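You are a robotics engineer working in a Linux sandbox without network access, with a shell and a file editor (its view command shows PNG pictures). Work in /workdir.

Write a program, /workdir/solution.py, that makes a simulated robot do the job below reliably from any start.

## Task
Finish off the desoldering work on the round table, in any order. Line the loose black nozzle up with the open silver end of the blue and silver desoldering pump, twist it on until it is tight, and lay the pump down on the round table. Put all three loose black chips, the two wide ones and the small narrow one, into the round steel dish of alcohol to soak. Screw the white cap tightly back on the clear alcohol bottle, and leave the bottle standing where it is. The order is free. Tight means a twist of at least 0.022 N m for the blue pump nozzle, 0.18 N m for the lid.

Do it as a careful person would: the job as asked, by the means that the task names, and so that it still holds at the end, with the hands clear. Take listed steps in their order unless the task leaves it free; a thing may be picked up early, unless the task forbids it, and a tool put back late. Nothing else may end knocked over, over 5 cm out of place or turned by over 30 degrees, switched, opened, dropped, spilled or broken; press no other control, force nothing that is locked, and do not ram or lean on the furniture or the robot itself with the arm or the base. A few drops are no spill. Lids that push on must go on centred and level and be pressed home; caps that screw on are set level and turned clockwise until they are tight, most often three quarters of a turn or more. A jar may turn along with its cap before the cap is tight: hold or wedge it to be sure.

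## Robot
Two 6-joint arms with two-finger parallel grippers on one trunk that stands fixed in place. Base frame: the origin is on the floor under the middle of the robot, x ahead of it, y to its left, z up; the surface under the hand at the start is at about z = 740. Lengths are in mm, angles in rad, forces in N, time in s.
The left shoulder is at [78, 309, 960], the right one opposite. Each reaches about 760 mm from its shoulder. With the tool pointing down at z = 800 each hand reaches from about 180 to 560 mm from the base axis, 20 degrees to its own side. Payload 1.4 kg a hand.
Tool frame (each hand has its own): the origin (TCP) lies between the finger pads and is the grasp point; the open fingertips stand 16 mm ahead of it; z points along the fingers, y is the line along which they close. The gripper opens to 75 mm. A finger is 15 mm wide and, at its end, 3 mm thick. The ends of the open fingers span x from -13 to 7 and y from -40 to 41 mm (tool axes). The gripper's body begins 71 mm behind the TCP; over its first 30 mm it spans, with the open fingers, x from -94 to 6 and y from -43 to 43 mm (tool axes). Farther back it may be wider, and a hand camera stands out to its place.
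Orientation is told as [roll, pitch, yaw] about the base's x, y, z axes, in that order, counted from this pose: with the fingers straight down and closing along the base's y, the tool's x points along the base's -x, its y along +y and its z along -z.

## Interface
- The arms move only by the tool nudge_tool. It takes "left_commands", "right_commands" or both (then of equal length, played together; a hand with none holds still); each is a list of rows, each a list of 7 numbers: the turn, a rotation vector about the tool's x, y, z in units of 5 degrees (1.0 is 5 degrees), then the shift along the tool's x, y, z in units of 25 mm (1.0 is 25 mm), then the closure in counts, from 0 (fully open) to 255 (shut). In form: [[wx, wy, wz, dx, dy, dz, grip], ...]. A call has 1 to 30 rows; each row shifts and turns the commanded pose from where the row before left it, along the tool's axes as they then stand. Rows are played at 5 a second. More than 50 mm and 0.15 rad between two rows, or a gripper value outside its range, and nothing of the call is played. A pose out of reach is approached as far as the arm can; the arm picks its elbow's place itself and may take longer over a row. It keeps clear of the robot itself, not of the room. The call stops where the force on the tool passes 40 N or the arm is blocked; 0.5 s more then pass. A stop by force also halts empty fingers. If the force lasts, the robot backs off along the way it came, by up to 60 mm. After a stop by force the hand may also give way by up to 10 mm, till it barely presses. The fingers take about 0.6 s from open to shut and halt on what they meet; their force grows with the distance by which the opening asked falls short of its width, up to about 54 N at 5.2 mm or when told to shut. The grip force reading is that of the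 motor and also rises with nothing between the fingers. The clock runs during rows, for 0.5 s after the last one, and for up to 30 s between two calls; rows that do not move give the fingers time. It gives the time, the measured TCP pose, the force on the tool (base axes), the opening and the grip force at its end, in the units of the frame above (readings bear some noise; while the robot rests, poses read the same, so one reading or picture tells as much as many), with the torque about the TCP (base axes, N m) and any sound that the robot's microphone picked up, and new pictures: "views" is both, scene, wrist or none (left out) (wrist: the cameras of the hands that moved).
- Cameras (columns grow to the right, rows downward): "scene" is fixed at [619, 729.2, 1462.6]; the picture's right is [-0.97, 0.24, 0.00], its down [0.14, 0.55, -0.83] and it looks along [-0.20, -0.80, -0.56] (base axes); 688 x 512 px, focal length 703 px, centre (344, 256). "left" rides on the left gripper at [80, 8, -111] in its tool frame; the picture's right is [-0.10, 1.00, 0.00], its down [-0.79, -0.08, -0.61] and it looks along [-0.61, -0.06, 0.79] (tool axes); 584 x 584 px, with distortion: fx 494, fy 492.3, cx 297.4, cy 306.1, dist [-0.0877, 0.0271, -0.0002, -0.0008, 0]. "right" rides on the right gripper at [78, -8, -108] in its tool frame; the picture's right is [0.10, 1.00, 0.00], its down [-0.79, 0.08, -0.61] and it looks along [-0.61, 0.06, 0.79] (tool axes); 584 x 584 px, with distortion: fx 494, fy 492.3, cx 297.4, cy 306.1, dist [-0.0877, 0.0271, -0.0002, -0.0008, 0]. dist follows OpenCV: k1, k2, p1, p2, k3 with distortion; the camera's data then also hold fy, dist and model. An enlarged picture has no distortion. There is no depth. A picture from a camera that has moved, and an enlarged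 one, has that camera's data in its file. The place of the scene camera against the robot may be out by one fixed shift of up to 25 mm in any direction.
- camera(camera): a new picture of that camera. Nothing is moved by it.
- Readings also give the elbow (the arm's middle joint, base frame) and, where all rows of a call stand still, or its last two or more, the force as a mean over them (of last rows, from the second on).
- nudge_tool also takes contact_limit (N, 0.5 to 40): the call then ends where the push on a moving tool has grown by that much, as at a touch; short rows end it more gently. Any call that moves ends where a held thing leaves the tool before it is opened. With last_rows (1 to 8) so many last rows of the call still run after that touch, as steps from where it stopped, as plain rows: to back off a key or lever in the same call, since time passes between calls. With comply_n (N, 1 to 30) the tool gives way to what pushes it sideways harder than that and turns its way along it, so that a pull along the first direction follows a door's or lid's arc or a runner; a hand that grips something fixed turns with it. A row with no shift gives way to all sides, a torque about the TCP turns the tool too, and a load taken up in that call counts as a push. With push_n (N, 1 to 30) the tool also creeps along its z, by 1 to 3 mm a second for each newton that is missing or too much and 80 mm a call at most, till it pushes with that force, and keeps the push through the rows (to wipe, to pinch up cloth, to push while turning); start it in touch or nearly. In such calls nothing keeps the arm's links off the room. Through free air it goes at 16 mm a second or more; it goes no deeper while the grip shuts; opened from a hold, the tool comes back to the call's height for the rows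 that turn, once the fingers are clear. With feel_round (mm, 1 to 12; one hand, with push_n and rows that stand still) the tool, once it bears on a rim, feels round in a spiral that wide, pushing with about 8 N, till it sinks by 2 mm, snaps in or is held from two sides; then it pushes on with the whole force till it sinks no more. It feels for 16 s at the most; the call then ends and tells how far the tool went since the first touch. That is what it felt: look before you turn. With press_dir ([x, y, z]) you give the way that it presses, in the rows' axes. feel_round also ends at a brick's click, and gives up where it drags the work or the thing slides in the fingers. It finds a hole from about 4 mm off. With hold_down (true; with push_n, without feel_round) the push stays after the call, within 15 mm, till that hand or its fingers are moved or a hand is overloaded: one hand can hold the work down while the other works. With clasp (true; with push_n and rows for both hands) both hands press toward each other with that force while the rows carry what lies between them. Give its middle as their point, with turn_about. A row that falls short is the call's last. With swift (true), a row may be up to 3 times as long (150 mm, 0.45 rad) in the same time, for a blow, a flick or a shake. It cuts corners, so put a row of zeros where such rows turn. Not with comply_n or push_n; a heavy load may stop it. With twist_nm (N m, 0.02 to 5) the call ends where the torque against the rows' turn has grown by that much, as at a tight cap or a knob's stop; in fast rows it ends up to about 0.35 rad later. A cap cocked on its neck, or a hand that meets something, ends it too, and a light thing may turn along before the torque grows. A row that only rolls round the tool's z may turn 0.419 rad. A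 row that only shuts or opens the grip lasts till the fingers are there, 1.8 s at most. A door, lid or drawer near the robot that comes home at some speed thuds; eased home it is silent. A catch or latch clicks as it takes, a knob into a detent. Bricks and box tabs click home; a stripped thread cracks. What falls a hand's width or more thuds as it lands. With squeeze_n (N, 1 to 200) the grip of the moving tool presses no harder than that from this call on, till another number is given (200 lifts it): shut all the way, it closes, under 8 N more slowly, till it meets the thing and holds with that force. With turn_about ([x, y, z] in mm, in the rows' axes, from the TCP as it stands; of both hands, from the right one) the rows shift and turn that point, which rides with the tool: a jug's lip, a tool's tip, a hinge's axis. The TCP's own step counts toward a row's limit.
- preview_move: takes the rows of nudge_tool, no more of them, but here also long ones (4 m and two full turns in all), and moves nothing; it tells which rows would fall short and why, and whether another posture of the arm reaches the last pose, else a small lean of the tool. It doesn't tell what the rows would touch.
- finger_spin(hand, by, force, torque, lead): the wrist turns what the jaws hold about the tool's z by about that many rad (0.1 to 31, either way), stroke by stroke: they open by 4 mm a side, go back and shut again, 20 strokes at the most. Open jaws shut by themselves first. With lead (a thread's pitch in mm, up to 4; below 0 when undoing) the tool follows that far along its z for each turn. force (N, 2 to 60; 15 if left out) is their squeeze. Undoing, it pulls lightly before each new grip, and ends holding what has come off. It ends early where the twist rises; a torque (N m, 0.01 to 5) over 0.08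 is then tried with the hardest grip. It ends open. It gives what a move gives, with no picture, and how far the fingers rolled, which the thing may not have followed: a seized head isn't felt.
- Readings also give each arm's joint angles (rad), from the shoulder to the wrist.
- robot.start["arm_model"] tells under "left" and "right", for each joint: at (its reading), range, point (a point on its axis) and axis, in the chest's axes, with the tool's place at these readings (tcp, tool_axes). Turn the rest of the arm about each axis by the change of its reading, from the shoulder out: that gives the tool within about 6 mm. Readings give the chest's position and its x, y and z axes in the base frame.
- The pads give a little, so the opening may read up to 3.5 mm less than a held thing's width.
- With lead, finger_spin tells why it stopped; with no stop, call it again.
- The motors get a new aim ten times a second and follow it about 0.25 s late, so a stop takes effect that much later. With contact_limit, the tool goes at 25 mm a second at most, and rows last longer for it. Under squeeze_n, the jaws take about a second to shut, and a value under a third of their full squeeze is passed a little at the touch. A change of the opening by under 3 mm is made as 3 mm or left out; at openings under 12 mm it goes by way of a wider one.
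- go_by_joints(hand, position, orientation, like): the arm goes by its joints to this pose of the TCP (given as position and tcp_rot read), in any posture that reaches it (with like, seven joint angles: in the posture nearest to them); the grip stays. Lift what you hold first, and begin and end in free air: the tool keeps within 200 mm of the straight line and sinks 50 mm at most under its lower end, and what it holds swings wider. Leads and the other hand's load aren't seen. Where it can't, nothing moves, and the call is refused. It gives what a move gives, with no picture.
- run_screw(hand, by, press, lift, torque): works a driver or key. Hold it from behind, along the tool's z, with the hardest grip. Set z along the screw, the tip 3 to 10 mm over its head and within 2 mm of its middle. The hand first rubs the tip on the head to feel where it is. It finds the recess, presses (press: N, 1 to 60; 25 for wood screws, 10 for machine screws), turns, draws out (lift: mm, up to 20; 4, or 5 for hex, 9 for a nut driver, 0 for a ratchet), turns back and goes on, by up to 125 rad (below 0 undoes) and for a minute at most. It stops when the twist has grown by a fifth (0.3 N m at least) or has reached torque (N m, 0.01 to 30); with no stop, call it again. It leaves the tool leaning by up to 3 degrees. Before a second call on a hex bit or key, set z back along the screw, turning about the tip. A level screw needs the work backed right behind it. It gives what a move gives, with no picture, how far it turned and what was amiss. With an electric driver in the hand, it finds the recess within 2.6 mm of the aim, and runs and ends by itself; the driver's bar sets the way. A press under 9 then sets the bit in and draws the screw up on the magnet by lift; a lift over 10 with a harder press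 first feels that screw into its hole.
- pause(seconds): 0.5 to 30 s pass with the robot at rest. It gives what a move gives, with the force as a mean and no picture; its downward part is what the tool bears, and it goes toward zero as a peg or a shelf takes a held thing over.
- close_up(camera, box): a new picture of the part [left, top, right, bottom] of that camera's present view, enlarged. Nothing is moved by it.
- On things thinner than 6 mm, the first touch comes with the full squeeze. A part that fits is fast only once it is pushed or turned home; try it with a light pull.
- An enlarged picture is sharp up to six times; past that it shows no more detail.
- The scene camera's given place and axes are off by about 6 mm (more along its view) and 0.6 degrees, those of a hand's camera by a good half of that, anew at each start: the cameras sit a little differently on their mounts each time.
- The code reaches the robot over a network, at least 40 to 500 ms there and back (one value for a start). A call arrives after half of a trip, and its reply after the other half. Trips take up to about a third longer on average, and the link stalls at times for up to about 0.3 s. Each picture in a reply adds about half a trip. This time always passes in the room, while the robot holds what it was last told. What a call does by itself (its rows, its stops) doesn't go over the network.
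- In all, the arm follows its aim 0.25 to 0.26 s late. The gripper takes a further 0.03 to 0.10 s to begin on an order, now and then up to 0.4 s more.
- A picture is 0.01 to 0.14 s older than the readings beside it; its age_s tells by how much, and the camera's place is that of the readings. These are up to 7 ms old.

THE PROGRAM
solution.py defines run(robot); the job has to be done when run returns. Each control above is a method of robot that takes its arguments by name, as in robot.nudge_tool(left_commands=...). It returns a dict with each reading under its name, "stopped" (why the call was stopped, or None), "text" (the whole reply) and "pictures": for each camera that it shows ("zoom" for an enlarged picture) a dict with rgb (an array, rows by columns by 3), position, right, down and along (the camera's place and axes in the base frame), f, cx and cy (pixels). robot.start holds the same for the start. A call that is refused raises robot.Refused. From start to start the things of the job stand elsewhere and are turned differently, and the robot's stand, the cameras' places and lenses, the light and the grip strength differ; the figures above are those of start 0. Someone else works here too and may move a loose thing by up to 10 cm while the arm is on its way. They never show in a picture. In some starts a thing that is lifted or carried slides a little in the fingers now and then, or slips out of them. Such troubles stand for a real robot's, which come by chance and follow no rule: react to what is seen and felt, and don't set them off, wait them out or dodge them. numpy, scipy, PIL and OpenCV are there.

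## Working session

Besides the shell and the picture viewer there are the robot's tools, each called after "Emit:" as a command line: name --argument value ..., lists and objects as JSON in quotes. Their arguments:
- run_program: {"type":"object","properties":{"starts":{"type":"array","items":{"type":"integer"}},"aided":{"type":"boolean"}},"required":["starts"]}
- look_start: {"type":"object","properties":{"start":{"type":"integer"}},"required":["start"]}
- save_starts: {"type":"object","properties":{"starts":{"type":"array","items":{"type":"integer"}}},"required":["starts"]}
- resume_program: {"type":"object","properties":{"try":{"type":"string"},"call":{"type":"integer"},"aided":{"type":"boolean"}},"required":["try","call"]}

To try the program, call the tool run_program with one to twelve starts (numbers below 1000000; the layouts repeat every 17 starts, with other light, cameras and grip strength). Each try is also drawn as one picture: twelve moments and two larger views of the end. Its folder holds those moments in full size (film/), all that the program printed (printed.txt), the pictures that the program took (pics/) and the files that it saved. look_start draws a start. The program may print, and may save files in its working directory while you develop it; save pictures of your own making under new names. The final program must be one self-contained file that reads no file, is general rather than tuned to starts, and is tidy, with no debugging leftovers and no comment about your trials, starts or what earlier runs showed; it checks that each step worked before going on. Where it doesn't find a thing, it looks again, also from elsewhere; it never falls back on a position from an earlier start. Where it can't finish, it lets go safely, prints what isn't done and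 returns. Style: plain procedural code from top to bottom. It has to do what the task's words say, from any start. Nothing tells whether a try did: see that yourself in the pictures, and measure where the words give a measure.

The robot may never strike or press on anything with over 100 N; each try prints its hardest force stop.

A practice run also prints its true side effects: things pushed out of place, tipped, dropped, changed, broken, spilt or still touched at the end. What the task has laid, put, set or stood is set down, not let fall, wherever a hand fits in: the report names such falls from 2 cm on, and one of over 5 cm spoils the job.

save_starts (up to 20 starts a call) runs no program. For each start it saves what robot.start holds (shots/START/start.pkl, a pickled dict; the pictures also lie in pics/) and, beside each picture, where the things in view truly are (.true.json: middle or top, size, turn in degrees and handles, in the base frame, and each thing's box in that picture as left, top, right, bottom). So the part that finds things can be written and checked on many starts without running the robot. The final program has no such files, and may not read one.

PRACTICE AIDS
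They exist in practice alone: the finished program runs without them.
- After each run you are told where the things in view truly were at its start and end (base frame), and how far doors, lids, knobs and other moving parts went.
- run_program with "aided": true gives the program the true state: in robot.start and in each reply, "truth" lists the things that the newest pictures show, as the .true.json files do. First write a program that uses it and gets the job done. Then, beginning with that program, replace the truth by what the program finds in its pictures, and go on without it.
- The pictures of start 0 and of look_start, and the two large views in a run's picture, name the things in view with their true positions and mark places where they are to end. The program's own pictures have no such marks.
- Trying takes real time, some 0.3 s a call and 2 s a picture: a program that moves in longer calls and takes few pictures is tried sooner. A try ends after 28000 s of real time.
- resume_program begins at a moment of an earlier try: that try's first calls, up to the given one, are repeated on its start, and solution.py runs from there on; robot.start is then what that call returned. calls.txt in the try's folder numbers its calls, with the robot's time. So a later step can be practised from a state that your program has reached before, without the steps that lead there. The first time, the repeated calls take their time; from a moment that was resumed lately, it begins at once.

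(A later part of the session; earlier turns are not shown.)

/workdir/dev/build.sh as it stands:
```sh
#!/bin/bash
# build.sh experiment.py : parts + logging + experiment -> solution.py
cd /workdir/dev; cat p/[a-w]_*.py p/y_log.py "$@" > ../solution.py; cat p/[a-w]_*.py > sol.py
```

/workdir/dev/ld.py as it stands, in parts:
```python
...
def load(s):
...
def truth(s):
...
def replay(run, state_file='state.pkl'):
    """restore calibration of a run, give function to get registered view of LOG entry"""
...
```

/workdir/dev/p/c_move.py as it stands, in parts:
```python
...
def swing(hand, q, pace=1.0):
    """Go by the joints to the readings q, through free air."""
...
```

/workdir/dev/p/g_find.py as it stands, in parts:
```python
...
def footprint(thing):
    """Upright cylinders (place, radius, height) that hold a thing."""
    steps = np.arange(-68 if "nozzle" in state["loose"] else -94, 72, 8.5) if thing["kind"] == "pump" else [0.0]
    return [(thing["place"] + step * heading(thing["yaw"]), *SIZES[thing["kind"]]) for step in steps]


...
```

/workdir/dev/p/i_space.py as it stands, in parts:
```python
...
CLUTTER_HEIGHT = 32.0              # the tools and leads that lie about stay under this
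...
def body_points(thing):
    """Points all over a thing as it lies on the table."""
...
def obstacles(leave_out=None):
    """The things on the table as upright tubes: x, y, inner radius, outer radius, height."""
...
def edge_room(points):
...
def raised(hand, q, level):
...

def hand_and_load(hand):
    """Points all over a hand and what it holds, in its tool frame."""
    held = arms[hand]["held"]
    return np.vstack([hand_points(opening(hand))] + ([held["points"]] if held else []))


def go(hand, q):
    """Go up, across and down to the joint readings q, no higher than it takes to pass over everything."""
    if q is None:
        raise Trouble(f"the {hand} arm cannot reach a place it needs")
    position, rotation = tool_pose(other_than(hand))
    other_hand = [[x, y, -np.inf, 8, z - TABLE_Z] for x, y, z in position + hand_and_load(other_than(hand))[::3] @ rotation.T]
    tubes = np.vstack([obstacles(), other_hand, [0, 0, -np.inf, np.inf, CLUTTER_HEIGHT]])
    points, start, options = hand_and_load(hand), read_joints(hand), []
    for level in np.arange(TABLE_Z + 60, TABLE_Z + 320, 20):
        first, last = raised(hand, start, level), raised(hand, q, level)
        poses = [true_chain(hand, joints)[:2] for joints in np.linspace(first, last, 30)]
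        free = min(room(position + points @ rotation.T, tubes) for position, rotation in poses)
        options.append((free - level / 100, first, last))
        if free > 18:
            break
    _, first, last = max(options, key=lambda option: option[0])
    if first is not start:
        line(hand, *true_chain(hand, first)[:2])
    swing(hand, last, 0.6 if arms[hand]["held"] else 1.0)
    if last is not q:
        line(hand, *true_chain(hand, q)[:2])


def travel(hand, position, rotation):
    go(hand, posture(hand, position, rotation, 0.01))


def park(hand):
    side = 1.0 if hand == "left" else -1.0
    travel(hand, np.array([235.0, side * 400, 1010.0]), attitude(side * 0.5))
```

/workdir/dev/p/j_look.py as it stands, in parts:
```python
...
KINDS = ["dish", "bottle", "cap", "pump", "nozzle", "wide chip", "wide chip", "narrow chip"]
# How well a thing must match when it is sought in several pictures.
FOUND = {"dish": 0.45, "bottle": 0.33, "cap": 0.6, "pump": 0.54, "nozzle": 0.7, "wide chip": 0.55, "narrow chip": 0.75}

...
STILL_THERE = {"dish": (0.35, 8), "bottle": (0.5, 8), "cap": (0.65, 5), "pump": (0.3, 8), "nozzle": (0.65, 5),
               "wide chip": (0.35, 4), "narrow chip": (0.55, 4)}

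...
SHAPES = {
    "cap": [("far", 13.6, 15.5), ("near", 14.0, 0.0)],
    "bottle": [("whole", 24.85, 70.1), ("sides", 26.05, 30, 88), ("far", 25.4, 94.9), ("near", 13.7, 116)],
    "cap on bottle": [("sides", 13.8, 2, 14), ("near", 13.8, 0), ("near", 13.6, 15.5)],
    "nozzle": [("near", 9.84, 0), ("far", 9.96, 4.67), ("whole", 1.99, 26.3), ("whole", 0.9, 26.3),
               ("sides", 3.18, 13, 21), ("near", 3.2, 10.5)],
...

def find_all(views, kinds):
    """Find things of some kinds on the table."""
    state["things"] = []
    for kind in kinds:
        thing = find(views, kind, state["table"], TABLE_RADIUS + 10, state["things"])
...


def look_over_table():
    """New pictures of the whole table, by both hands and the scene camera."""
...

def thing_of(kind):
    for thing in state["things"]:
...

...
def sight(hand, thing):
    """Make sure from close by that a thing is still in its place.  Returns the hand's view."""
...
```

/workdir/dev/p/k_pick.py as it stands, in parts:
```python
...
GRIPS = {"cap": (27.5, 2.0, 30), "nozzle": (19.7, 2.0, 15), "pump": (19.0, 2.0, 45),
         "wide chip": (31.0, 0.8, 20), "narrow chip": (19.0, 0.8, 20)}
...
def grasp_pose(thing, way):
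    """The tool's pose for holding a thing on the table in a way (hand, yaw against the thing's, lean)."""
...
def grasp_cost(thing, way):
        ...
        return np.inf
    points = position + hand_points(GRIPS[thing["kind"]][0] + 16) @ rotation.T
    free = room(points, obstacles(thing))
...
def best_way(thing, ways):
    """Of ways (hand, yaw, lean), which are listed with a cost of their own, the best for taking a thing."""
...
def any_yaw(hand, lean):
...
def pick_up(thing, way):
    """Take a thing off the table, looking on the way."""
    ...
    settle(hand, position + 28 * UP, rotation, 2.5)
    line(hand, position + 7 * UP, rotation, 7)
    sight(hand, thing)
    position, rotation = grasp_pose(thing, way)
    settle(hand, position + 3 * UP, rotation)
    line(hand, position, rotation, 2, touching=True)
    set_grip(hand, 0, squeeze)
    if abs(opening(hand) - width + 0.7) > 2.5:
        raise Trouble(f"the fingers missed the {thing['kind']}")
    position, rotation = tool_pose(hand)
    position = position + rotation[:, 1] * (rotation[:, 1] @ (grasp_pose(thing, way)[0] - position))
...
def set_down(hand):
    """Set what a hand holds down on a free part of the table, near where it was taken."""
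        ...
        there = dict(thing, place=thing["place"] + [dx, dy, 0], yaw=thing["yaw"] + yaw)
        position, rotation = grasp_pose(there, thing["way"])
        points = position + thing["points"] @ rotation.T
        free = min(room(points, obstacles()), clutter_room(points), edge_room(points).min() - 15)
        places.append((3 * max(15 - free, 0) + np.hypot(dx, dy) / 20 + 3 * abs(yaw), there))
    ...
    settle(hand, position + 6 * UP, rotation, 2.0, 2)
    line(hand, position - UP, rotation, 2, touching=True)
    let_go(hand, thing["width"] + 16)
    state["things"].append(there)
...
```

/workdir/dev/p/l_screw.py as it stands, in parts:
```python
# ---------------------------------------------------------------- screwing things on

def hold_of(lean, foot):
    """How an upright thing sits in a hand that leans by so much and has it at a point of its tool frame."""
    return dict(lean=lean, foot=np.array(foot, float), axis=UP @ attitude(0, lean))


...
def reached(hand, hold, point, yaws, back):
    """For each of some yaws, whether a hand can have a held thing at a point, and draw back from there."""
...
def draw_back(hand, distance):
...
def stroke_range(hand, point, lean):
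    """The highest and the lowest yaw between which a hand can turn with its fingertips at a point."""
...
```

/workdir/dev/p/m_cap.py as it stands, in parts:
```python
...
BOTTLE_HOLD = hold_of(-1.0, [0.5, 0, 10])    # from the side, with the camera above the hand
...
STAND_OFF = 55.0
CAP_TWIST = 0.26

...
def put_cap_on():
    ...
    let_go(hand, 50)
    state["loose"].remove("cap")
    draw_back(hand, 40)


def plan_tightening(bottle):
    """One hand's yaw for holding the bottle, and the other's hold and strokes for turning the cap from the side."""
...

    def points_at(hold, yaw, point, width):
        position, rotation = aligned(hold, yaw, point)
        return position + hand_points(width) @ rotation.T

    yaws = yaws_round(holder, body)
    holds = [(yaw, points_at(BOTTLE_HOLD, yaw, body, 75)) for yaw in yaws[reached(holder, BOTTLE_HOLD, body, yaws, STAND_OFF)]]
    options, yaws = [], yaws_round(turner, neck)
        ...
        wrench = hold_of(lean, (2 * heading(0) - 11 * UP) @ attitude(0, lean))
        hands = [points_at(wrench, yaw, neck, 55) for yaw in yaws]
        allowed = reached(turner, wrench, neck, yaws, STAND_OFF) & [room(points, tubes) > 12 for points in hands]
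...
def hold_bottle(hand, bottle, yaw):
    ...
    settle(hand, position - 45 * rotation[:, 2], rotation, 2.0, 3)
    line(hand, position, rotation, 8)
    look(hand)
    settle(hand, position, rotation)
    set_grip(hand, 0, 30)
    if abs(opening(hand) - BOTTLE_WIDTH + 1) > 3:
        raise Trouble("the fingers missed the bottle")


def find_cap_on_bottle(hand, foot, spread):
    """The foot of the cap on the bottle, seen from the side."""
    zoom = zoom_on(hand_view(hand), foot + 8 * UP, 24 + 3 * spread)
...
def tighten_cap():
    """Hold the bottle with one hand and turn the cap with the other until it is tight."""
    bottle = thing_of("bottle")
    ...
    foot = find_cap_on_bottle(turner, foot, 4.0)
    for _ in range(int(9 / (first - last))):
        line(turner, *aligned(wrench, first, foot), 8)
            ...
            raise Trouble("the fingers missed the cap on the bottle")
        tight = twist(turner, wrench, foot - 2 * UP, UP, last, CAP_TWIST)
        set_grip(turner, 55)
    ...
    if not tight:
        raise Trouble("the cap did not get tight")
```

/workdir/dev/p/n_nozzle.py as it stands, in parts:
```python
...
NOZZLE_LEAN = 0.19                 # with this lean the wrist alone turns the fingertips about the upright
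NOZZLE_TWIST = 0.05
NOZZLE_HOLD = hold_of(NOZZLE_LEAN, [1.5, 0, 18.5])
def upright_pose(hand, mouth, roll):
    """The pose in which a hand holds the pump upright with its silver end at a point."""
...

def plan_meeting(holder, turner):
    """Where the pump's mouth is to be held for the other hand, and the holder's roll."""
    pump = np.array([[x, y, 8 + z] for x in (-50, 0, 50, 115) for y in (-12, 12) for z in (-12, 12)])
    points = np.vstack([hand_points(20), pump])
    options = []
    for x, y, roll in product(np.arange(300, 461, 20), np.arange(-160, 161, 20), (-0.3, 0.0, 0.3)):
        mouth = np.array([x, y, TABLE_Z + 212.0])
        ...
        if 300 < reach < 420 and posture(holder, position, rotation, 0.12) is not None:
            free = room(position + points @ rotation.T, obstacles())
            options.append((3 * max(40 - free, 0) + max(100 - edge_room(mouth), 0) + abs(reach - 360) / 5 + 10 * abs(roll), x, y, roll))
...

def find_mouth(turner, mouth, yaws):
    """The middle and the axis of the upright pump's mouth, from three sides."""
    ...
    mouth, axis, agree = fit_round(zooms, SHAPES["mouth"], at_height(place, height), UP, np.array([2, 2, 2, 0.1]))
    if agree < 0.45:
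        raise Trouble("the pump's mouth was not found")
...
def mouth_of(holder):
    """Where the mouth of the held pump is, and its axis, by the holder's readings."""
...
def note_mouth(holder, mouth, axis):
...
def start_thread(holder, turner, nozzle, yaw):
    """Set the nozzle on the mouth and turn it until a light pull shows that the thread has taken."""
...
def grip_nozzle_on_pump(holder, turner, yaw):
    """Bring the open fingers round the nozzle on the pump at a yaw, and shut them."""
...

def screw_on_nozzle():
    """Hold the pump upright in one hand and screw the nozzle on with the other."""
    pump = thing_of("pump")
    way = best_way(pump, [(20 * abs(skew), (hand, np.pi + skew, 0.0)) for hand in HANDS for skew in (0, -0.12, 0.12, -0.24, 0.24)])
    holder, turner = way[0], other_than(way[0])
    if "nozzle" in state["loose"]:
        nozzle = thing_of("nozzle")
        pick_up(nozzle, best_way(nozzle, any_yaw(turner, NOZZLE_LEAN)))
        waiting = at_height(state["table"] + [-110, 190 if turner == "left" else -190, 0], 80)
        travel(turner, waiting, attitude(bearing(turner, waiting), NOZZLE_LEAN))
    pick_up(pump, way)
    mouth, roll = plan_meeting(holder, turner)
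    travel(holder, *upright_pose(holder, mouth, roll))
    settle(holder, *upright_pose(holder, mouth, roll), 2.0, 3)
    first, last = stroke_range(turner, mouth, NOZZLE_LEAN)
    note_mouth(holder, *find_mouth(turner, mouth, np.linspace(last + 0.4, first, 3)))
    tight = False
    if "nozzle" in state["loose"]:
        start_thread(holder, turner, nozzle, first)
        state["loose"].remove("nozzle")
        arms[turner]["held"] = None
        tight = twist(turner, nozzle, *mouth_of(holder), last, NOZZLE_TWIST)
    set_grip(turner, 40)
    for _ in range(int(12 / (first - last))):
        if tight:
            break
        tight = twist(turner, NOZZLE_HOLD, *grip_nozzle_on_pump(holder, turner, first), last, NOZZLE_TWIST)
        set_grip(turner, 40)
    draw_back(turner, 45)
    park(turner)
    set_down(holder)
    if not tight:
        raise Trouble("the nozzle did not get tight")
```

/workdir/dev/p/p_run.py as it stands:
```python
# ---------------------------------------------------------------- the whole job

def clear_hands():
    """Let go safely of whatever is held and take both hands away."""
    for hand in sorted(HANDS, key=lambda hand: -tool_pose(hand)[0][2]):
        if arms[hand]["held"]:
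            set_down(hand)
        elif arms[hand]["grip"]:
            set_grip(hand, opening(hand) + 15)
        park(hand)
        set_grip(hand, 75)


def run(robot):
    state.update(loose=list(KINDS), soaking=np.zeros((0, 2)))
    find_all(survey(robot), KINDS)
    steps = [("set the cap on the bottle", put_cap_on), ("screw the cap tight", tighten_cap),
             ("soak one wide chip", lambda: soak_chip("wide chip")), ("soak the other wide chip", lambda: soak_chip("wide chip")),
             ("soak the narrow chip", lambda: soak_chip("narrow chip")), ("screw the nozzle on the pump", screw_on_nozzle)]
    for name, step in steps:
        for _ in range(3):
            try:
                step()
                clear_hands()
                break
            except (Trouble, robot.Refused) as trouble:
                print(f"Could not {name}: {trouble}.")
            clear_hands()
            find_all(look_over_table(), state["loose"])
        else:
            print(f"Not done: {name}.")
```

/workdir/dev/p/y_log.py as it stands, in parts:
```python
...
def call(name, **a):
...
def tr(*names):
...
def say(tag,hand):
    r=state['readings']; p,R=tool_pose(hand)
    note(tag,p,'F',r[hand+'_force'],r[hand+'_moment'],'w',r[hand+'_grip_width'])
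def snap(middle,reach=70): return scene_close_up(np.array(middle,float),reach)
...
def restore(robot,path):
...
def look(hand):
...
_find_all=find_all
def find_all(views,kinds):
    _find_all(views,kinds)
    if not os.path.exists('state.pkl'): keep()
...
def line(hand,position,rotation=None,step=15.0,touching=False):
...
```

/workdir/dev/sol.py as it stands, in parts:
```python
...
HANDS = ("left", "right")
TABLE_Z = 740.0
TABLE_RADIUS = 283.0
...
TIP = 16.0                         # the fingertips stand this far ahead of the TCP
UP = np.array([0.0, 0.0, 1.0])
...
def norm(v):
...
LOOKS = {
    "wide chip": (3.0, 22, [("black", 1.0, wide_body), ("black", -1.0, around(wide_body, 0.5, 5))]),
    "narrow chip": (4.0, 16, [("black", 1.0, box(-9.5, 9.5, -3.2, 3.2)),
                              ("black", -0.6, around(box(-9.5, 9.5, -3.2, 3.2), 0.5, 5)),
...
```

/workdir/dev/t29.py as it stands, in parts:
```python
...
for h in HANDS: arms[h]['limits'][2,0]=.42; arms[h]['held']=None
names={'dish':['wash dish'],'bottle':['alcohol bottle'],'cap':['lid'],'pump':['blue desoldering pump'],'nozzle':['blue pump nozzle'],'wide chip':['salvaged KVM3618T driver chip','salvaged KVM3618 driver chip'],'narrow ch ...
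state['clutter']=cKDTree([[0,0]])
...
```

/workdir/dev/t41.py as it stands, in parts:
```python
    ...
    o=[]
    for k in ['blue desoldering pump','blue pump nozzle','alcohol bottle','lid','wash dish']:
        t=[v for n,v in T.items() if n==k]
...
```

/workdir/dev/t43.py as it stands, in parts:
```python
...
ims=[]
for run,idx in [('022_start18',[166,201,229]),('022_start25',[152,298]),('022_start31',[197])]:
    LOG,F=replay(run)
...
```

View /workdir/dev/v.png

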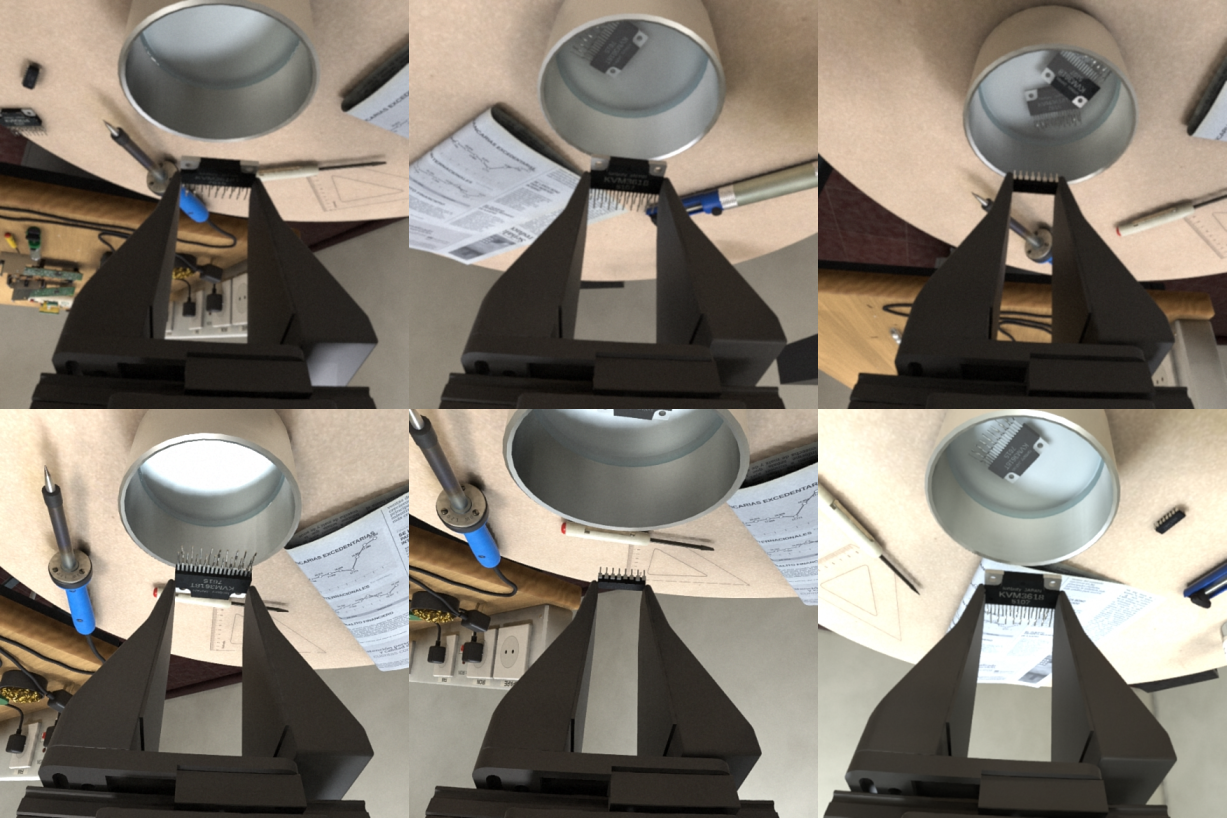

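```bash
cd /workdir/dev; cat > t44.py <<'E'
from ld import *
for run in ['022_start18','022_start25','022_start31']:
    LOG,F=replay(run)
    last=None
    for i,(n,a,r,p) in enumerate(LOG):
        T=r.get('truth',[])
        d=[t for t in T if t['name']=='wash dish']
        if d:
            c=[(t['name'][-18:],t['centre'],t.get('yaw'),t.get('tilt')) for t in T if 'chip' in t['name'] and norm(np.array(t['centre'][:2])-d[0]['centre'][:2])<45 and t['centre'][2]<765]
            if c and len(c)>(last or 0): print(run,i,d[0],c); last=len(c)
print(truth(0)['wash dish'], truth(0)['salvaged KVM3618 driver chip'])
wall=np.array([[0,0,41,45,47.]])
for kind,w in (('wide chip',30.3),('narrow chip',18.5)):
  for op in (8,5):
    P=hand_points(w+op)
    for lean in (-0.1,0,0.1,0.25,0.4):
        R=attitude(0,lean); off=P@R.T
        chip=R@[0.5+np.clip(8*lean,-5,5),0,TIP]; chip[2]=off[:,2].min()-0.8
        o=[]
        for drop in (2,6,10,14,18):
            xs=[x for x in range(-30,31) if room(np.array([x,0,TABLE_Z+2+drop])+off-chip,wall)>3]
            o.append((drop,(xs[0],xs[-1]) if xs else None))
        print(kind,op,lean,o)
E
python3 t44.py
```

```text
022_start18 174 {'name': 'wash dish', 'centre': [523.0, -94.0, 763.0], 'size': [88.0, 86.0, 46.0], 'yaw': 147.0, 'tilt': 0, 'foot_top_z': [740.0, 786.0]} [('M3618T driver chip', [535.0, -100.0, 764.0], 62.0, 0)]
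022_start18 208 {'name': 'wash dish', 'centre': [523.0, -94.0, 763.0], 'size': [88.0, 86.0, 46.0], 'yaw': 147.0, 'tilt': 0, 'foot_top_z': [740.0, 786.0]} [('M3618T driver chip', [536.0, -99.0, 746.0], 62.0, 0), ('VM3618 driver chip', [524.0, -79.0, 763.0], -179.0, 8)]
022_start18 235 {'name': 'wash dish', 'centre': [523.0, -94.0, 763.0], 'size': [88.0, 86.0, 46.0], 'yaw': 147.0, 'tilt': 0, 'foot_top_z': [740.0, 786.0]} [('M3618T driver chip', [536.0, -99.0, 746.0], 62.0, 0), ('VM3618 driver chip', [524.0, -75.0, 750.0], -167.0, 11), ('logic chip', [519.0, -96.0, 761.0], -135.0, 1)]
022_start25 161 {'name': 'wash dish', 'centre': [587.0, -134.0, 763.0], 'size': [88.0, 86.0, 46.0], 'yaw': -45.0, 'tilt': 0, 'foot_top_z': [740.0, 786.0]} [('M3618T driver chip', [581.0, -132.0, 764.0], -90.0, 0)]
022_start25 303 {'name': 'wash dish', 'centre': [587.0, -134.0, 763.0], 'size': [88.0, 86.0, 46.0], 'yaw': -45.0, 'tilt': 0, 'foot_top_z': [740.0, 786.0]} [('M3618T driver chip', [583.0, -131.0, 746.0], -90.0, 0), ('logic chip', [607.0, -135.0, 753.0], -90.0, 8)]
022_start31 175 {'name': 'wash dish', 'centre': [481.0, -99.0, 763.0], 'size': [88.0, 86.0, 46.0], 'yaw': -45.0, 'tilt': 0, 'foot_top_z': [740.0, 786.0]} [('M3618T driver chip', [490.0, -110.0, 762.0], 29.0, 9)]
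022_start31 207 {'name': 'wash dish', 'centre': [481.0, -99.0, 763.0], 'size': [88.0, 86.0, 46.0], 'yaw': -45.0, 'tilt': 0, 'foot_top_z': [740.0, 786.0]} [('M3618T driver chip', [488.0, -106.0, 746.0], 27.0, 0), ('VM3618 driver chip', [487.0, -88.0, 761.0], 150.0, 8)]
{'name': 'wash dish', 'centre': [484.0, -107.0, 763.0], 'size': [88.0, 86.0, 46.0], 'yaw': 86.0, 'tilt': 0, 'foot_top_z': [740.0, 786.0], 'box': [269, 297, 327, 356]} {'name': 'salvaged KVM3618 driver chip', 'centre': [461.0, -257.0, 742.0], 'size': [31.0, 28.0, 5.0], 'yaw': -111.0, 'tilt': 0, 'foot_top_z': [740.0, 745.0], 'box': [286, 272, 305, 286]}
wide chip 8 -0.1 [(2, None), (6, None), (10, None), (14, (-20, -18)), (18, (-22, -10))]
wide chip 8 0 [(2, None), (6, None), (10, None), (14, (-18, -8)), (18, (-21, -1))]
wide chip 8 0.1 [(2, None), (6, None), (10, (-13, -6)), (14, (-16, 1)), (18, (-19, 1))]
wide chip 8 0.25 [(2, None), (6, (-4, -2)), (10, (-9, 4)), (14, (-13, 4)), (18, (-13, 8))]
wide chip 8 0.4 [(2, None), (6, (0, 8)), (10, (0, 8)), (14, (-5, 11)), (18, (-10, 14))]
wide chip 5 -0.1 [(2, None), (6, None), (10, None), (14, (-22, -16)), (18, (-24, -9))]
wide chip 5 0 [(2, None), (6, None), (10, (-17, -14)), (14, (-20, -7)), (18, (-22, 0))]
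wide chip 5 0.1 [(2, None), (6, (-11, -11)), (10, (-15, -4)), (14, (-18, 2)), (18, (-20, 2))]
wide chip 5 0.25 [(2, None), (6, (-7, 0)), (10, (-11, 5)), (14, (-15, 5)), (18, (-15, 9))]
wide chip 5 0.4 [(2, (4, 5)), (6, (-2, 9)), (10, (-2, 9)), (14, (-7, 12)), (18, (-12, 15))]
narrow chip 8 -0.1 [(2, None), (6, None), (10, (-25, -19)), (14, (-26, -12)), (18, (-27, -5))]
narrow chip 8 0 [(2, None), (6, (-20, -16)), (10, (-22, -9)), (14, (-24, -3)), (18, (-25, 3))]
narrow chip 8 0.1 [(2, (-13, -12)), (6, (-17, -6)), (10, (-19, -1)), (14, (-21, 5)), (18, (-24, 5))]
narrow chip 8 0.25 [(2, (-8, -1)), (6, (-12, 4)), (10, (-15, 8)), (14, (-18, 8)), (18, (-18, 12))]
narrow chip 8 0.4 [(2, (-3, 8)), (6, (-8, 12)), (10, (-8, 12)), (14, (-12, 15)), (18, (-15, 18))]
narrow chip 5 -0.1 [(2, None), (6, (-24, -24)), (10, (-26, -17)), (14, (-27, -11)), (18, (-27, -4))]
narrow chip 5 0 [(2, None), (6, (-21, -14)), (10, (-23, -8)), (14, (-25, -2)), (18, (-26, 4))]
narrow chip 5 0.1 [(2, (-15, -11)), (6, (-18, -5)), (10, (-20, 1)), (14, (-23, 6)), (18, (-24, 6))]
narrow chip 5 0.25 [(2, (-10, 0)), (6, (-13, 5)), (10, (-17, 9)), (14, (-19, 9)), (18, (-19, 13))]
narrow chip 5 0.4 [(2, (-5, 10)), (6, (-9, 13)), (10, (-9, 13)), (14, (-13, 16)), (18, (-16, 19))]
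```

```bash
cd /workdir/dev; sed -n 140,147p ../runs/022_start18/calls.txt | cut -c1-200; cat > x13.py <<'E'

def _run(robot):
    restore(robot,'/workdir/runs/022_start18/state.pkl')
    for h in HANDS: arms[h]['aim']=read_joints(h); arms[h]['grip']=255
    wrench=hold_of(1.15,(2*heading(0)-11*UP)@attitude(0,1.15))
    hand='right'
    foot=foot_of(hand,wrench)
    for torque,sq in ((0.26,38),(0.26,38),(0.35,38),(0.45,54),(0.6,54),(0.9,54)):
        set_grip(hand,55)
        call('camera',camera='right'); print('released',tr('lid','bottle'))
        foot=find_cap_on_bottle(hand,foot,2.0)
        twist(hand,wrench,foot,UP,1.9)
        settle(hand,*aligned(wrench,1.9,foot))
        set_grip(hand,0,sq)
        t=twist(hand,wrench,foot,UP,0.9,torque)
        r=state['readings']
        print(torque,t,'yaw',round(yaw_of(hand),2),r['right_moment'],r['left_moment'],tr('lid','bottle'),[l for l in r['text'].split('\n') if 'heard' in l])
    set_grip(hand,55)
    call('camera',camera='right'); print('released',tr('lid','bottle'))
E
./build.sh x13.py
```

```text
140 209.2 s nudge_tool
141 210.1 s nudge_tool
142 211.9 s nudge_tool
143 214.3 s nudge_tool
144 215.4 s nudge_tool
145 217.3 s nudge_tool
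146 218.7 s nudge_tool
147 220.6 s nudge_tool
```

Emit:
resume_program --try "022_start18" --call 143 --aided true

```text
start 18: the program ran to its end; ended at 263 s after 56 calls; force stops 0; side effects: alcohol bottle is still touched; picture: runs/023_start18/film.png
truly, at the start (base frame, mm): alcohol bottle middle [423.0, 144.0, 806.0], turned -93.0 degrees; salvaged KVM3618T driver chip middle [436.0, -72.0, 742.0], turned 137.0 degrees; wash dish middle [523.0, -94.0, 763.0], turned 147.0 degrees; salvaged KVM3618 driver chip middle [546.0, -265.0, 742.0], turned 69.0 degrees; logic chip middle [513.0, -216.0, 743.0], turned -60.0 degrees; blue desoldering pump middle [419.0, 21.0, 750.0], turned -52.0 degrees; round table top [566.0, 0.0, 740.0], turned -45.0 degrees; lid middle [325.0, 71.0, 748.0], turned -45.0 degrees; blue pump nozzle middle [368.0, -85.0, 753.0], turned -45.0 degrees; blue pump release button middle [430.0, 30.0, 761.0], slid to -0.0 (shut 0.0, open 2.0); blue pump plunger middle [469.0, 60.0, 753.0], slid to -0.0 (shut 0.0, open 26.0); newspaper middle [657.0, 100.0, 744.0], its own corners [[498.0, 76.0, 740.0], [524.0, 46.0, 740.0], [722.0, 227.0, 740.0], [697.0, 256.0, 740.0]], 57% lying open
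truly, at the end (base frame, mm): alcohol bottle middle [415.0, 144.0, 808.0], turned -94.0 degrees; salvaged KVM3618T driver chip middle [436.0, -72.0, 742.0], turned 137.0 degrees; wash dish middle [523.0, -94.0, 763.0], turned 147.0 degrees; salvaged KVM3618 driver chip middle [546.0, -265.0, 742.0], turned 69.0 degrees; logic chip middle [513.0, -216.0, 743.0], turned -60.0 degrees; blue desoldering pump middle [419.0, 21.0, 750.0], turned -52.0 degrees; round table top [566.0, 0.0, 740.0], turned -45.0 degrees; lid middle [411.0, 147.0, 870.0], turned 41.0 degrees; blue pump plunger middle [469.0, 60.0, 753.0], slid to -0.0 (shut 0.0, open 26.0); blue pump release button middle [430.0, 30.0, 761.0], slid to -0.0 (shut 0.0, open 2.0); blue pump nozzle middle [368.0, -85.0, 753.0], turned -45.0 degrees; newspaper middle [657.0, 100.0, 744.0], its own corners [[498.0, 76.0, 740.0], [524.0, 46.0, 740.0], [722.0, 227.0, 740.0], [697.0, 256.0, 740.0]], 57% lying open; white pocket screwdriver middle [686.0, -74.0, 746.0], turned 174.0 degrees; set square middle [766.0, -33.0, 741.0], turned -45.0 degrees; blue soldering iron middle [659.0, -197.0, 755.0], turned -97.0 degrees
truly, parts that move: blue pump release button slides from 0 (shut) to 2 (open) mm: -0 at the start, -0 to -0 on the way, -0 at the end; blue pump plunger slides from 0 (shut) to 26 (open) mm: -0 at the start, -0 to -0 on the way, -0 at the end
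released [('l bottle', [422.0, 145.0, 807.0], -92.0, 1), ('lid', [422.0, 145.0, 869.0], 50.0, 1)]
0.26 True yaw 1.83 [0.1, 0.1, -0.29] [0.05, -0.09, 0.23] [('l bottle', [422.0, 144.0, 807.0], -91.0, 1), ('lid', [421.0, 144.0, 869.0], 45.0, 1)] []
released [('l bottle', [422.0, 145.0, 807.0], -91.0, 1), ('lid', [421.0, 145.0, 869.0], 45.0, 1)]
0.26 True yaw 1.85 [0.14, 0.19, -0.26] [0.09, -0.16, 0.27] [('l bottle', [422.0, 144.0, 807.0], -91.0, 1), ('lid', [421.0, 145.0, 869.0], 45.0, 1)] []
released [('l bottle', [422.0, 144.0, 807.0], -91.0, 1), ('lid', [420.0, 145.0, 869.0], 45.0, 1)]
0.35 True yaw 1.84 [0.05, 0.14, -0.21] [-0.04, -0.1, 0.27] [('l bottle', [421.0, 144.0, 807.0], -91.0, 2), ('lid', [420.0, 145.0, 869.0], 45.0, 2)] []
released [('l bottle', [421.0, 144.0, 807.0], -91.0, 1), ('lid', [419.0, 145.0, 869.0], 44.0, 1)]
0.45 True yaw 1.83 [0.14, 0.13, -0.13] [-0.1, -0.12, 0.19] [('l bottle', [419.0, 144.0, 808.0], -92.0, 3), ('lid', [417.0, 146.0, 870.0], 43.0, 3)] []
released [('l bottle', [420.0, 144.0, 807.0], -92.0, 3), ('lid', [417.0, 146.0, 869.0], 43.0, 3)]
0.6 True yaw 1.85 [0.1, 0.2, -0.21] [-0.19, -0.18, 0.22] [('l bottle', [418.0, 144.0, 808.0], -93.0, 4), ('lid', [415.0, 147.0, 870.0], 44.0, 4)] []
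released [('l bottle', [418.0, 144.0, 807.0], -93.0, 3), ('lid', [415.0, 147.0, 869.0], 44.0, 3)]
0.9 True yaw 1.77 [0.15, 0.09, -0.11] [-0.07, -0.09, 0.18] [('l bottle', [415.0, 144.0, 808.0], -94.0, 5), ('lid', [411.0, 147.0, 870.0], 41.0, 5)] []
released [('l bottle', [415.0, 144.0, 808.0], -94.0, 5), ('lid', [411.0, 147.0, 870.0], 41.0, 5)]
```

```bash
cd /workdir/dev
python3 - <<'E'
import re
def sub(f,a,b,n=1):
    s=open('p/'+f).read(); assert s.count(a)>=1,(f,a); open('p/'+f,'w').write(s.replace(a,b) if n==0 else s.replace(a,b,n))
sub('c_move.py','''        line(hand, position, rotation, 8)


def set_grip''','''        line(hand, position, rotation, 8)
    check_arrival(hand, position, 8)


def check_arrival(hand, position, slack):
    if norm(tool_pose(hand)[0] - position) > slack:
        raise Trouble(f"the {hand} hand did not get where it was sent")


def set_grip''')
sub('g_find.py','np.arange(-68 if "nozzle" in state["loose"] else -94, 72, 8.5)','np.arange(-94, 72, 8.5)')
sub('i_space.py','''def hand_and_load(hand):
    """Points all over a hand and what it holds, in its tool frame."""
    held = arms[hand]["held"]
    return np.vstack([hand_points(opening(hand))] + ([held["points"]] if held else []))
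''','''def hand_and_load(hand):
    """Points all over a hand and what it holds, in its tool frame."""
    held = arms[hand]["held"]
    return np.vstack([hand_points(opening(hand))] + ([held["points"]] if held else []))


def placed_at(points, position, rotation):
    return position + points @ rotation.T
''')
s=open('p/i_space.py').read()
s=s[:s.index('def go(hand, q):')]+'''def go(hand, q):
    """Go up, across and down to the joint readings q, no higher than it takes to pass over everything."""
    if q is None:
        raise Trouble(f"the {hand} arm cannot reach a place it needs")
    other = other_than(hand)
    other_hand = [[x, y, -np.inf, 8, z - TABLE_Z] for x, y, z in placed_at(hand_and_load(other)[::3], *tool_pose(other))]
    tubes = np.vstack([obstacles(), other_hand, [0, 0, -np.inf, np.inf, CLUTTER_HEIGHT]])
    points, start, options = hand_and_load(hand), read_joints(hand), []
    for level in np.arange(TABLE_Z + 60, TABLE_Z + 320, 20):
        first, last = raised(hand, start, level), raised(hand, q, level)
        free = min(room(placed_at(points, *true_chain(hand, joints)[:2]), tubes) for joints in np.linspace(first, last, 30))
        options.append((free, first, last))
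        if free > 18:
            break
    free, first, last = max(options, key=lambda option: round(option[0]))
    if free < 0:
        raise Trouble(f"the way of the {hand} hand is blocked")
    if first is not start:
        line(hand, *true_chain(hand, first)[:2])
    swing(hand, last, 0.6 if arms[hand]["held"] else 1.0)
    if last is not q:
        line(hand, *true_chain(hand, q)[:2])
    check_arrival(hand, true_chain(hand, q)[0], 30)


def travel(hand, position, rotation):
    go(hand, posture(hand, position, rotation, 0.01))


def park(hand):
    side = 1.0 if hand == "left" else -1.0
    position = np.array([235.0, side * 400, 1010.0])
    if norm(tool_pose(hand)[0] - position) > 30:
        travel(hand, position, attitude(side * 0.5))


'''
open('p/i_space.py','w').write(s)

sub('j_look.py','"cap": 0.6, "pump"','"cap": 0.5, "pump"')
sub('j_look.py','"wide chip": (0.35, 4), "narrow chip": (0.55, 4)','"wide chip": (0.5, 3), "narrow chip": (0.45, 3)')
sub('j_look.py','''def find_all(views, kinds):
    """Find things of some kinds on the table."""
    state["things"] = []
    for kind in kinds:''','''def find_all(views):
    """Find those things on the table that the job still needs."""
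    state["things"] = []
    for kind in state["sought"]:''')
sub('j_look.py','''def thing_of(kind):''','''def on_table(kind):
    return any(thing["kind"] == kind for thing in state["things"])


def thing_of(kind):''')
sub('k_pick.py','''    line(hand, position + 7 * UP, rotation, 7)
    sight(hand, thing)
    position, rotation = grasp_pose(thing, way)
    settle(hand, position + 3 * UP, rotation)
    line(hand, position, rotation, 2, touching=True)
''','''    line(hand, position + 7 * UP, rotation, 7)
    if thing["kind"] in SHAPES:
        sight(hand, thing)
    else:
        look(hand)
    position, rotation = grasp_pose(thing, way)
    settle(hand, position + 3 * UP, rotation)
    line(hand, position, rotation, 2, touching=True)
''')
sub('k_pick.py','''    line(hand, position - UP, rotation, 2, touching=True)
''','''    line(hand, position - 3 * UP, rotation, 2, touching=True)
    check_arrival(hand, position, 8)
''')
sub('k_pick.py','''    points = position + hand_points(GRIPS[thing["kind"]][0] + 16) @ rotation.T''','''    points = placed_at(hand_points(GRIPS[thing["kind"]][0] + 16), position, rotation)''')
sub('k_pick.py','''        position, rotation = grasp_pose(there, thing["way"])
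        points = position + thing["points"] @ rotation.T
''','''        points = placed_at(thing["points"], *grasp_pose(there, thing["way"]))
''')
sub('m_cap.py','CAP_TWIST = 0.26','CAP_TWIST = 0.33')
sub('m_cap.py','''    state["loose"].remove("cap")
    draw_back(hand, 40)
''','''    draw_back(hand, 40)
    park(hand)
    set_grip(hand, 75)
''')
sub('m_cap.py','''
    def points_at(hold, yaw, point, width):
        position, rotation = aligned(hold, yaw, point)
        return position + hand_points(width) @ rotation.T

''','')
sub('m_cap.py','''    holds = [(yaw, points_at(BOTTLE_HOLD, yaw, body, 75)) for yaw in yaws[reached(holder, BOTTLE_HOLD, body, yaws, STAND_OFF)]]''',
'''    holds = [(yaw, placed_at(hand_points(75), *aligned(BOTTLE_HOLD, yaw, body)))
             for yaw in yaws[reached(holder, BOTTLE_HOLD, body, yaws, STAND_OFF)]]''')
sub('m_cap.py','points_at(wrench, yaw, neck, 55)','placed_at(hand_points(55), *aligned(wrench, yaw, neck))')
sub('m_cap.py','''    """Hold the bottle with one hand and turn the cap with the other until it is tight."""''','''    """Hold the bottle with one hand and turn the cap with the other, until a fresh grip cannot move it."""''')
sub('m_cap.py','for _ in range(int(9 / (first - last))):','for _ in range(int(8 / (first - last)) + 3):')
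sub('m_cap.py','tight = twist(turner, wrench, foot - 2 * UP, UP, last, CAP_TWIST)','tight = twist(turner, wrench, foot - 2 * UP, UP, last, CAP_TWIST) and yaw_of(turner) > first - SNUG')
sub('m_cap.py','''        raise Trouble("the cap did not get tight")
''','''        raise Trouble("the cap did not get tight")


def close_bottle():
    if on_table("cap"):
        put_cap_on()
    tighten_cap()
    state["sought"].remove("cap")
''')
sub('l_screw.py','''screwing things on

''','''screwing things on

SNUG = 0.25                        # a thing is tight when a new stroke meets its torque within this turn


''')
sub('n_nozzle.py','''def plan_meeting(holder, turner):
    """Where the pump's mouth is to be held for the other hand, and the holder's roll."""
    pump = np.array([[x, y, 8 + z] for x in (-50, 0, 50, 115) for y in (-12, 12) for z in (-12, 12)])
    points = np.vstack([hand_points(20), pump])
    options = []
''','''def holder_points():
    """Points all over a hand and the pump in it, in its tool frame."""
    return np.vstack([hand_points(35), list(product((-50, 0, 50, 115), (-12, 12), (-4, 20)))])


def plan_meeting(holder, turner):
    """Where the pump's mouth is to be held for the other hand, and the holder's roll."""
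    points, options = holder_points(), []
''')
sub('n_nozzle.py','room(position + points @ rotation.T, obstacles())','room(placed_at(points, position, rotation), obstacles())')
sub('n_nozzle.py','''def find_mouth(turner''','''def wait_aside(hand, poses):
    """Carry the nozzle to a place over the table that is well away from some poses of the pump's holder."""
    holder = cKDTree(np.vstack([placed_at(holder_points(), *pose) for pose in poses])[:, :2])
    options = []
    for angle, inset, lean in product(np.arange(36) * np.pi / 18, (60, 30, -60), (0.2, 0.4)):
        position = at_height(state["table"] + (TABLE_RADIUS - inset) * heading(angle), 90)
        rotation = attitude(bearing(hand, position), lean)
        points = placed_at(hand_and_load(hand), position, rotation)
        if posture(hand, position, rotation) is not None and room(points, obstacles()) > 15:
            options.append((3 * min(holder.query(points[:, :2])[0].min(), 70) + inset - 20 * lean, position, rotation))
    if not options:
        raise Trouble("there is no room to wait with the nozzle")
    travel(hand, *max(options, key=lambda option: option[0])[1:])


def find_mouth(turner''')
sub('n_nozzle.py','if agree < 0.45:','if agree < 0.55:')
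s=open('p/n_nozzle.py').read()
s=s[:s.index('def screw_on_nozzle():')]+'''def screw_on_nozzle():
    """Hold the pump upright in one hand and screw the nozzle on with the other, until a fresh grip cannot move it."""
    pump = thing_of("pump")
    way = best_way(pump, [(20 * abs(skew), (hand, np.pi + skew, 0.0)) for hand in HANDS for skew in (0, -0.12, 0.12, -0.24, 0.24)])
    holder, turner = way[0], other_than(way[0])
    mouth, roll = plan_meeting(holder, turner)
    upright = upright_pose(holder, mouth, roll)
    if on_table("nozzle"):
        pick_up(thing_of("nozzle"), best_way(thing_of("nozzle"), any_yaw(turner, NOZZLE_LEAN)))
        wait_aside(turner, [grasp_pose(pump, way), upright])
    pick_up(pump, way)
    travel(holder, *upright)
    settle(holder, *upright, 2.0, 3)
    first, last = stroke_range(turner, mouth, NOZZLE_LEAN)
    note_mouth(holder, *find_mouth(turner, mouth, np.linspace(last + 0.4, first, 3)))
    nozzle = arms[turner]["held"]
    if nozzle:
        start_thread(holder, turner, nozzle, first)
        arms[turner]["held"] = None
        twist(turner, nozzle, *mouth_of(holder), last, NOZZLE_TWIST)
    set_grip(turner, 40)
    for _ in range(int(10 / (first - last)) + 3):
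        foot, axis = grip_nozzle_on_pump(holder, turner, first)
        tight = twist(turner, NOZZLE_HOLD, foot, axis, last, NOZZLE_TWIST) and yaw_of(turner) > first - SNUG
        set_grip(turner, 40)
        if tight:
            break
    draw_back(turner, 45)
    park(turner)
    set_down(holder)
    if not tight:
        raise Trouble("the nozzle did not get tight")
    state["sought"].remove("nozzle")


'''
open('p/n_nozzle.py','w').write(s)

open('p/p_run.py','w').write('''# ---------------------------------------------------------------- the whole job

def clear_hands():
    """Take both hands away, the upper one first, and set down whatever they hold."""
    lower, upper = sorted(HANDS, key=lambda hand: tool_pose(hand)[0][2])
    for hand in HANDS:
        if arms[hand]["grip"] == 255 and not arms[hand]["held"]:
            set_grip(hand, opening(hand) + 15)
    park(upper)
    for hand in (lower, upper):
        if arms[hand]["held"]:
            set_down(hand)
        park(hand)
        if arms[hand]["grip"]:
            set_grip(hand, 75)


def attempt(name, step):
    """Try a step a few times; after any trouble, clear the hands and look the table over anew."""
    for _ in range(4):
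        try:
            if state["unsure"]:
                clear_hands()
                find_all(look_over_table())
                state["unsure"] = False
            step()
            return True
        except (Trouble, state["robot"].Refused) as trouble:
            print(f"Could not {name}: {trouble}.")
            state["unsure"] = True
    print(f"Not done: {name}.")
    return False


def run(robot):
    state.update(sought=list(KINDS), soaking=np.zeros((0, 2)), unsure=False)
    find_all(survey(robot))
    for name, step in [("screw the cap on the bottle", close_bottle), ("soak one wide chip", lambda: soak_chip("wide chip")),
                       ("soak the other wide chip", lambda: soak_chip("wide chip")),
                       ("soak the narrow chip", lambda: soak_chip("narrow chip")),
                       ("screw the nozzle on the pump", screw_on_nozzle)]:
        if attempt(name, step):
            attempt("take the hands away", clear_hands)
    attempt("take the hands away", clear_hands)
''')
sub('y_log.py','''def find_all(views,kinds):
    _find_all(views,kinds)''','''def find_all(views):
    _find_all(views)''')
E
cat > fake.py <<'E'
from ld import *
NAMES={'wash dish':'dish','alcohol bottle':'bottle','lid':'cap','blue desoldering pump':'pump','blue pump nozzle':'nozzle','salvaged KVM3618T driver chip':'wide chip','salvaged KVM3618 driver chip':'wide chip','logic chip':'narrow chip'}
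def fake(s,run='022_start18'):
    st,ar,start=pickle.load(open(f'../runs/{run}/state.pkl','rb')); state.clear(); state.update(st); arms.clear(); arms.update(ar)
    T=truth(s)
    state['table']=at_height(T['round table']['top'],0)
    state['things']=[dict(kind=k,place=at_height(T[n]['centre'],0),yaw=np.radians(T[n]['yaw']+(90 if k=='pump' else 0)) if k in('pump','wide chip','narrow chip') else 0.0,score=1) for n,k in NAMES.items()]
    state['clutter']=cKDTree(np.array([[0,0.]]))
    state['soaking']=np.zeros((0,2))
def fake_hold(thing,way):
    position,rotation=grasp_pose(thing,way)
    thing.update(way=way,lean=way[2],width=GRIPS[thing['kind']][0]-.7,points=(body_points(thing)-position)@rotation,foot=(thing['place']-position)@rotation,axis=UP@rotation)
    state['things']=[o for o in state['things'] if o is not thing]
    arms[way[0]]['held']=thing
E
./build.sh; cat > t45.py <<'E'
from fake import *
for s in range(17):
    fake(s); state['things']=[t for t in state['things'] if t['kind'] in('dish','bottle','pump','nozzle')]
    pump=thing_of('pump')
    way = best_way(pump, [(20 * abs(skew), (hand, np.pi + skew, 0.0)) for hand in HANDS for skew in (0, -0.12, 0.12, -0.24, 0.24)])
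    holder, turner = way[0], other_than(way[0])
    mouth, roll = plan_meeting(holder, turner)
    up=upright_pose(holder,mouth,roll)
    n=thing_of('nozzle'); fake_hold(n,best_way(n,any_yaw(turner,NOZZLE_LEAN)))
    state['readings'][turner+'_grip_width']=19
    got=[]
    sol.travel=lambda h,p,r: got.append((p,r))
    wait_aside(turner,[grasp_pose(pump,way),up])
    P=placed_at(hand_and_load(turner),*got[0])
    q0=posture(holder,grasp_pose(pump,way)[0]+60*UP,grasp_pose(pump,way)[1],0.01); q1=posture(holder,*up)
    o=[]
    for level in (800,900,960):
        a,b=raised(holder,q0,level),raised(holder,q1,level)
        o.append(min(cKDTree(P[:,:2]).query(placed_at(holder_points(),*true_chain(holder,q)[:2])[:,:2])[0].min() for q in np.linspace(a,b,20)))
    print(s,way,mouth,roll,'stroke',np.round(np.diff(stroke_range(turner,mouth,NOZZLE_LEAN)),2),'wait',got[0][0],'edge',round(edge_room(got[0][0])),'mouth edge',round(edge_room(mouth)),np.round(o))
E
python3 t45.py
```

```text
0 ('left', 3.141592653589793, 0.0) [ 380. -100.  952.] -0.3 stroke [-2.4] wait [ 418.5  -228.12  830.  ] edge 60 mouth edge 120 [35. 24. 18.]
1 ('left', 3.141592653589793, 0.0) [ 420. -100.  952.] 0.0 stroke [-1.6] wait [ 527.28 -219.61  830.  ] edge 60 mouth edge 106 [59. 49. 43.]
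2 ('left', 3.141592653589793, 0.0) [ 400. -160.  952.] -0.3 stroke [-2.4] wait [ 621.5 -219.1  830. ] edge 30 mouth edge 97 [67. 62. 59.]
3 ('left', 3.141592653589793, 0.0) [ 380. -100.  952.] 0.3 stroke [-2.4] wait [ 530. -188.  830.] edge 60 mouth edge 81 [51. 44. 41.]
4 ('left', 3.141592653589793, 0.0) [400. -80. 952.] 0.3 stroke [-1.6] wait [ 418.5  -228.12  830.  ] edge 60 mouth edge 145 [41. 29. 23.]
5 ('left', 2.901592653589793, 0.0) [ 380. -100.  952.] 0.3 stroke [-2.4] wait [ 530. -188.  830.] edge 60 mouth edge 81 [54. 47. 45.]
6 ('left', 3.141592653589793, 0.0) [ 380. -100.  952.] 0.3 stroke [-2.4] wait [ 568.72 -183.61  830.  ] edge 60 mouth edge 81 [69. 59. 56.]
7 ('left', 3.141592653589793, 0.0) [ 420. -100.  952.] 0.0 stroke [-1.6] wait [ 527.28 -219.61  830.  ] edge 60 mouth edge 106 [59. 49. 43.]
8 ('left', 3.141592653589793, 0.0) [ 440. -160.  952.] 0.3 stroke [-1.6] wait [ 601. -258.  830.] edge 60 mouth edge 79 [38. 27. 22.]
9 ('left', 3.141592653589793, 0.0) [ 380. -100.  952.] 0.3 stroke [-2.4] wait [ 568.72 -183.61  830.  ] edge 60 mouth edge 81 [69. 59. 56.]
10 ('left', 3.141592653589793, 0.0) [ 420. -120.  952.] 0.3 stroke [-1.87] wait [ 601. -187.  830.] edge 60 mouth edge 44 [38. 30. 25.]
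11 ('left', 3.141592653589793, 0.0) [ 420. -100.  952.] 0.0 stroke [-1.6] wait [ 527.28 -219.61  830.  ] edge 60 mouth edge 106 [59. 49. 43.]
12 ('left', 3.141592653589793, 0.0) [400. -80. 952.] 0.3 stroke [-1.6] wait [ 418.5  -228.12  830.  ] edge 60 mouth edge 145 [41. 29. 23.]
13 ('left', 3.141592653589793, 0.0) [400. -80. 952.] 0.3 stroke [-1.6] wait [ 604.72 -148.61  830.  ] edge 60 mouth edge 59 [63. 54. 52.]
14 ('left', 3.141592653589793, 0.0) [ 400. -160.  952.] -0.3 stroke [-2.4] wait [ 621.5 -219.1  830. ] edge 30 mouth edge 97 [67. 62. 59.]
15 ('left', 3.141592653589793, 0.0) [ 440. -160.  952.] 0.3 stroke [-1.6] wait [ 601. -258.  830.] edge 60 mouth edge 79 [38. 27. 22.]
16 ('left', 3.021592653589793, 0.0) [ 440. -160.  952.] 0.3 stroke [-1.6] wait [ 601. -258.  830.] edge 60 mouth edge 79 [40. 30. 22.]
```

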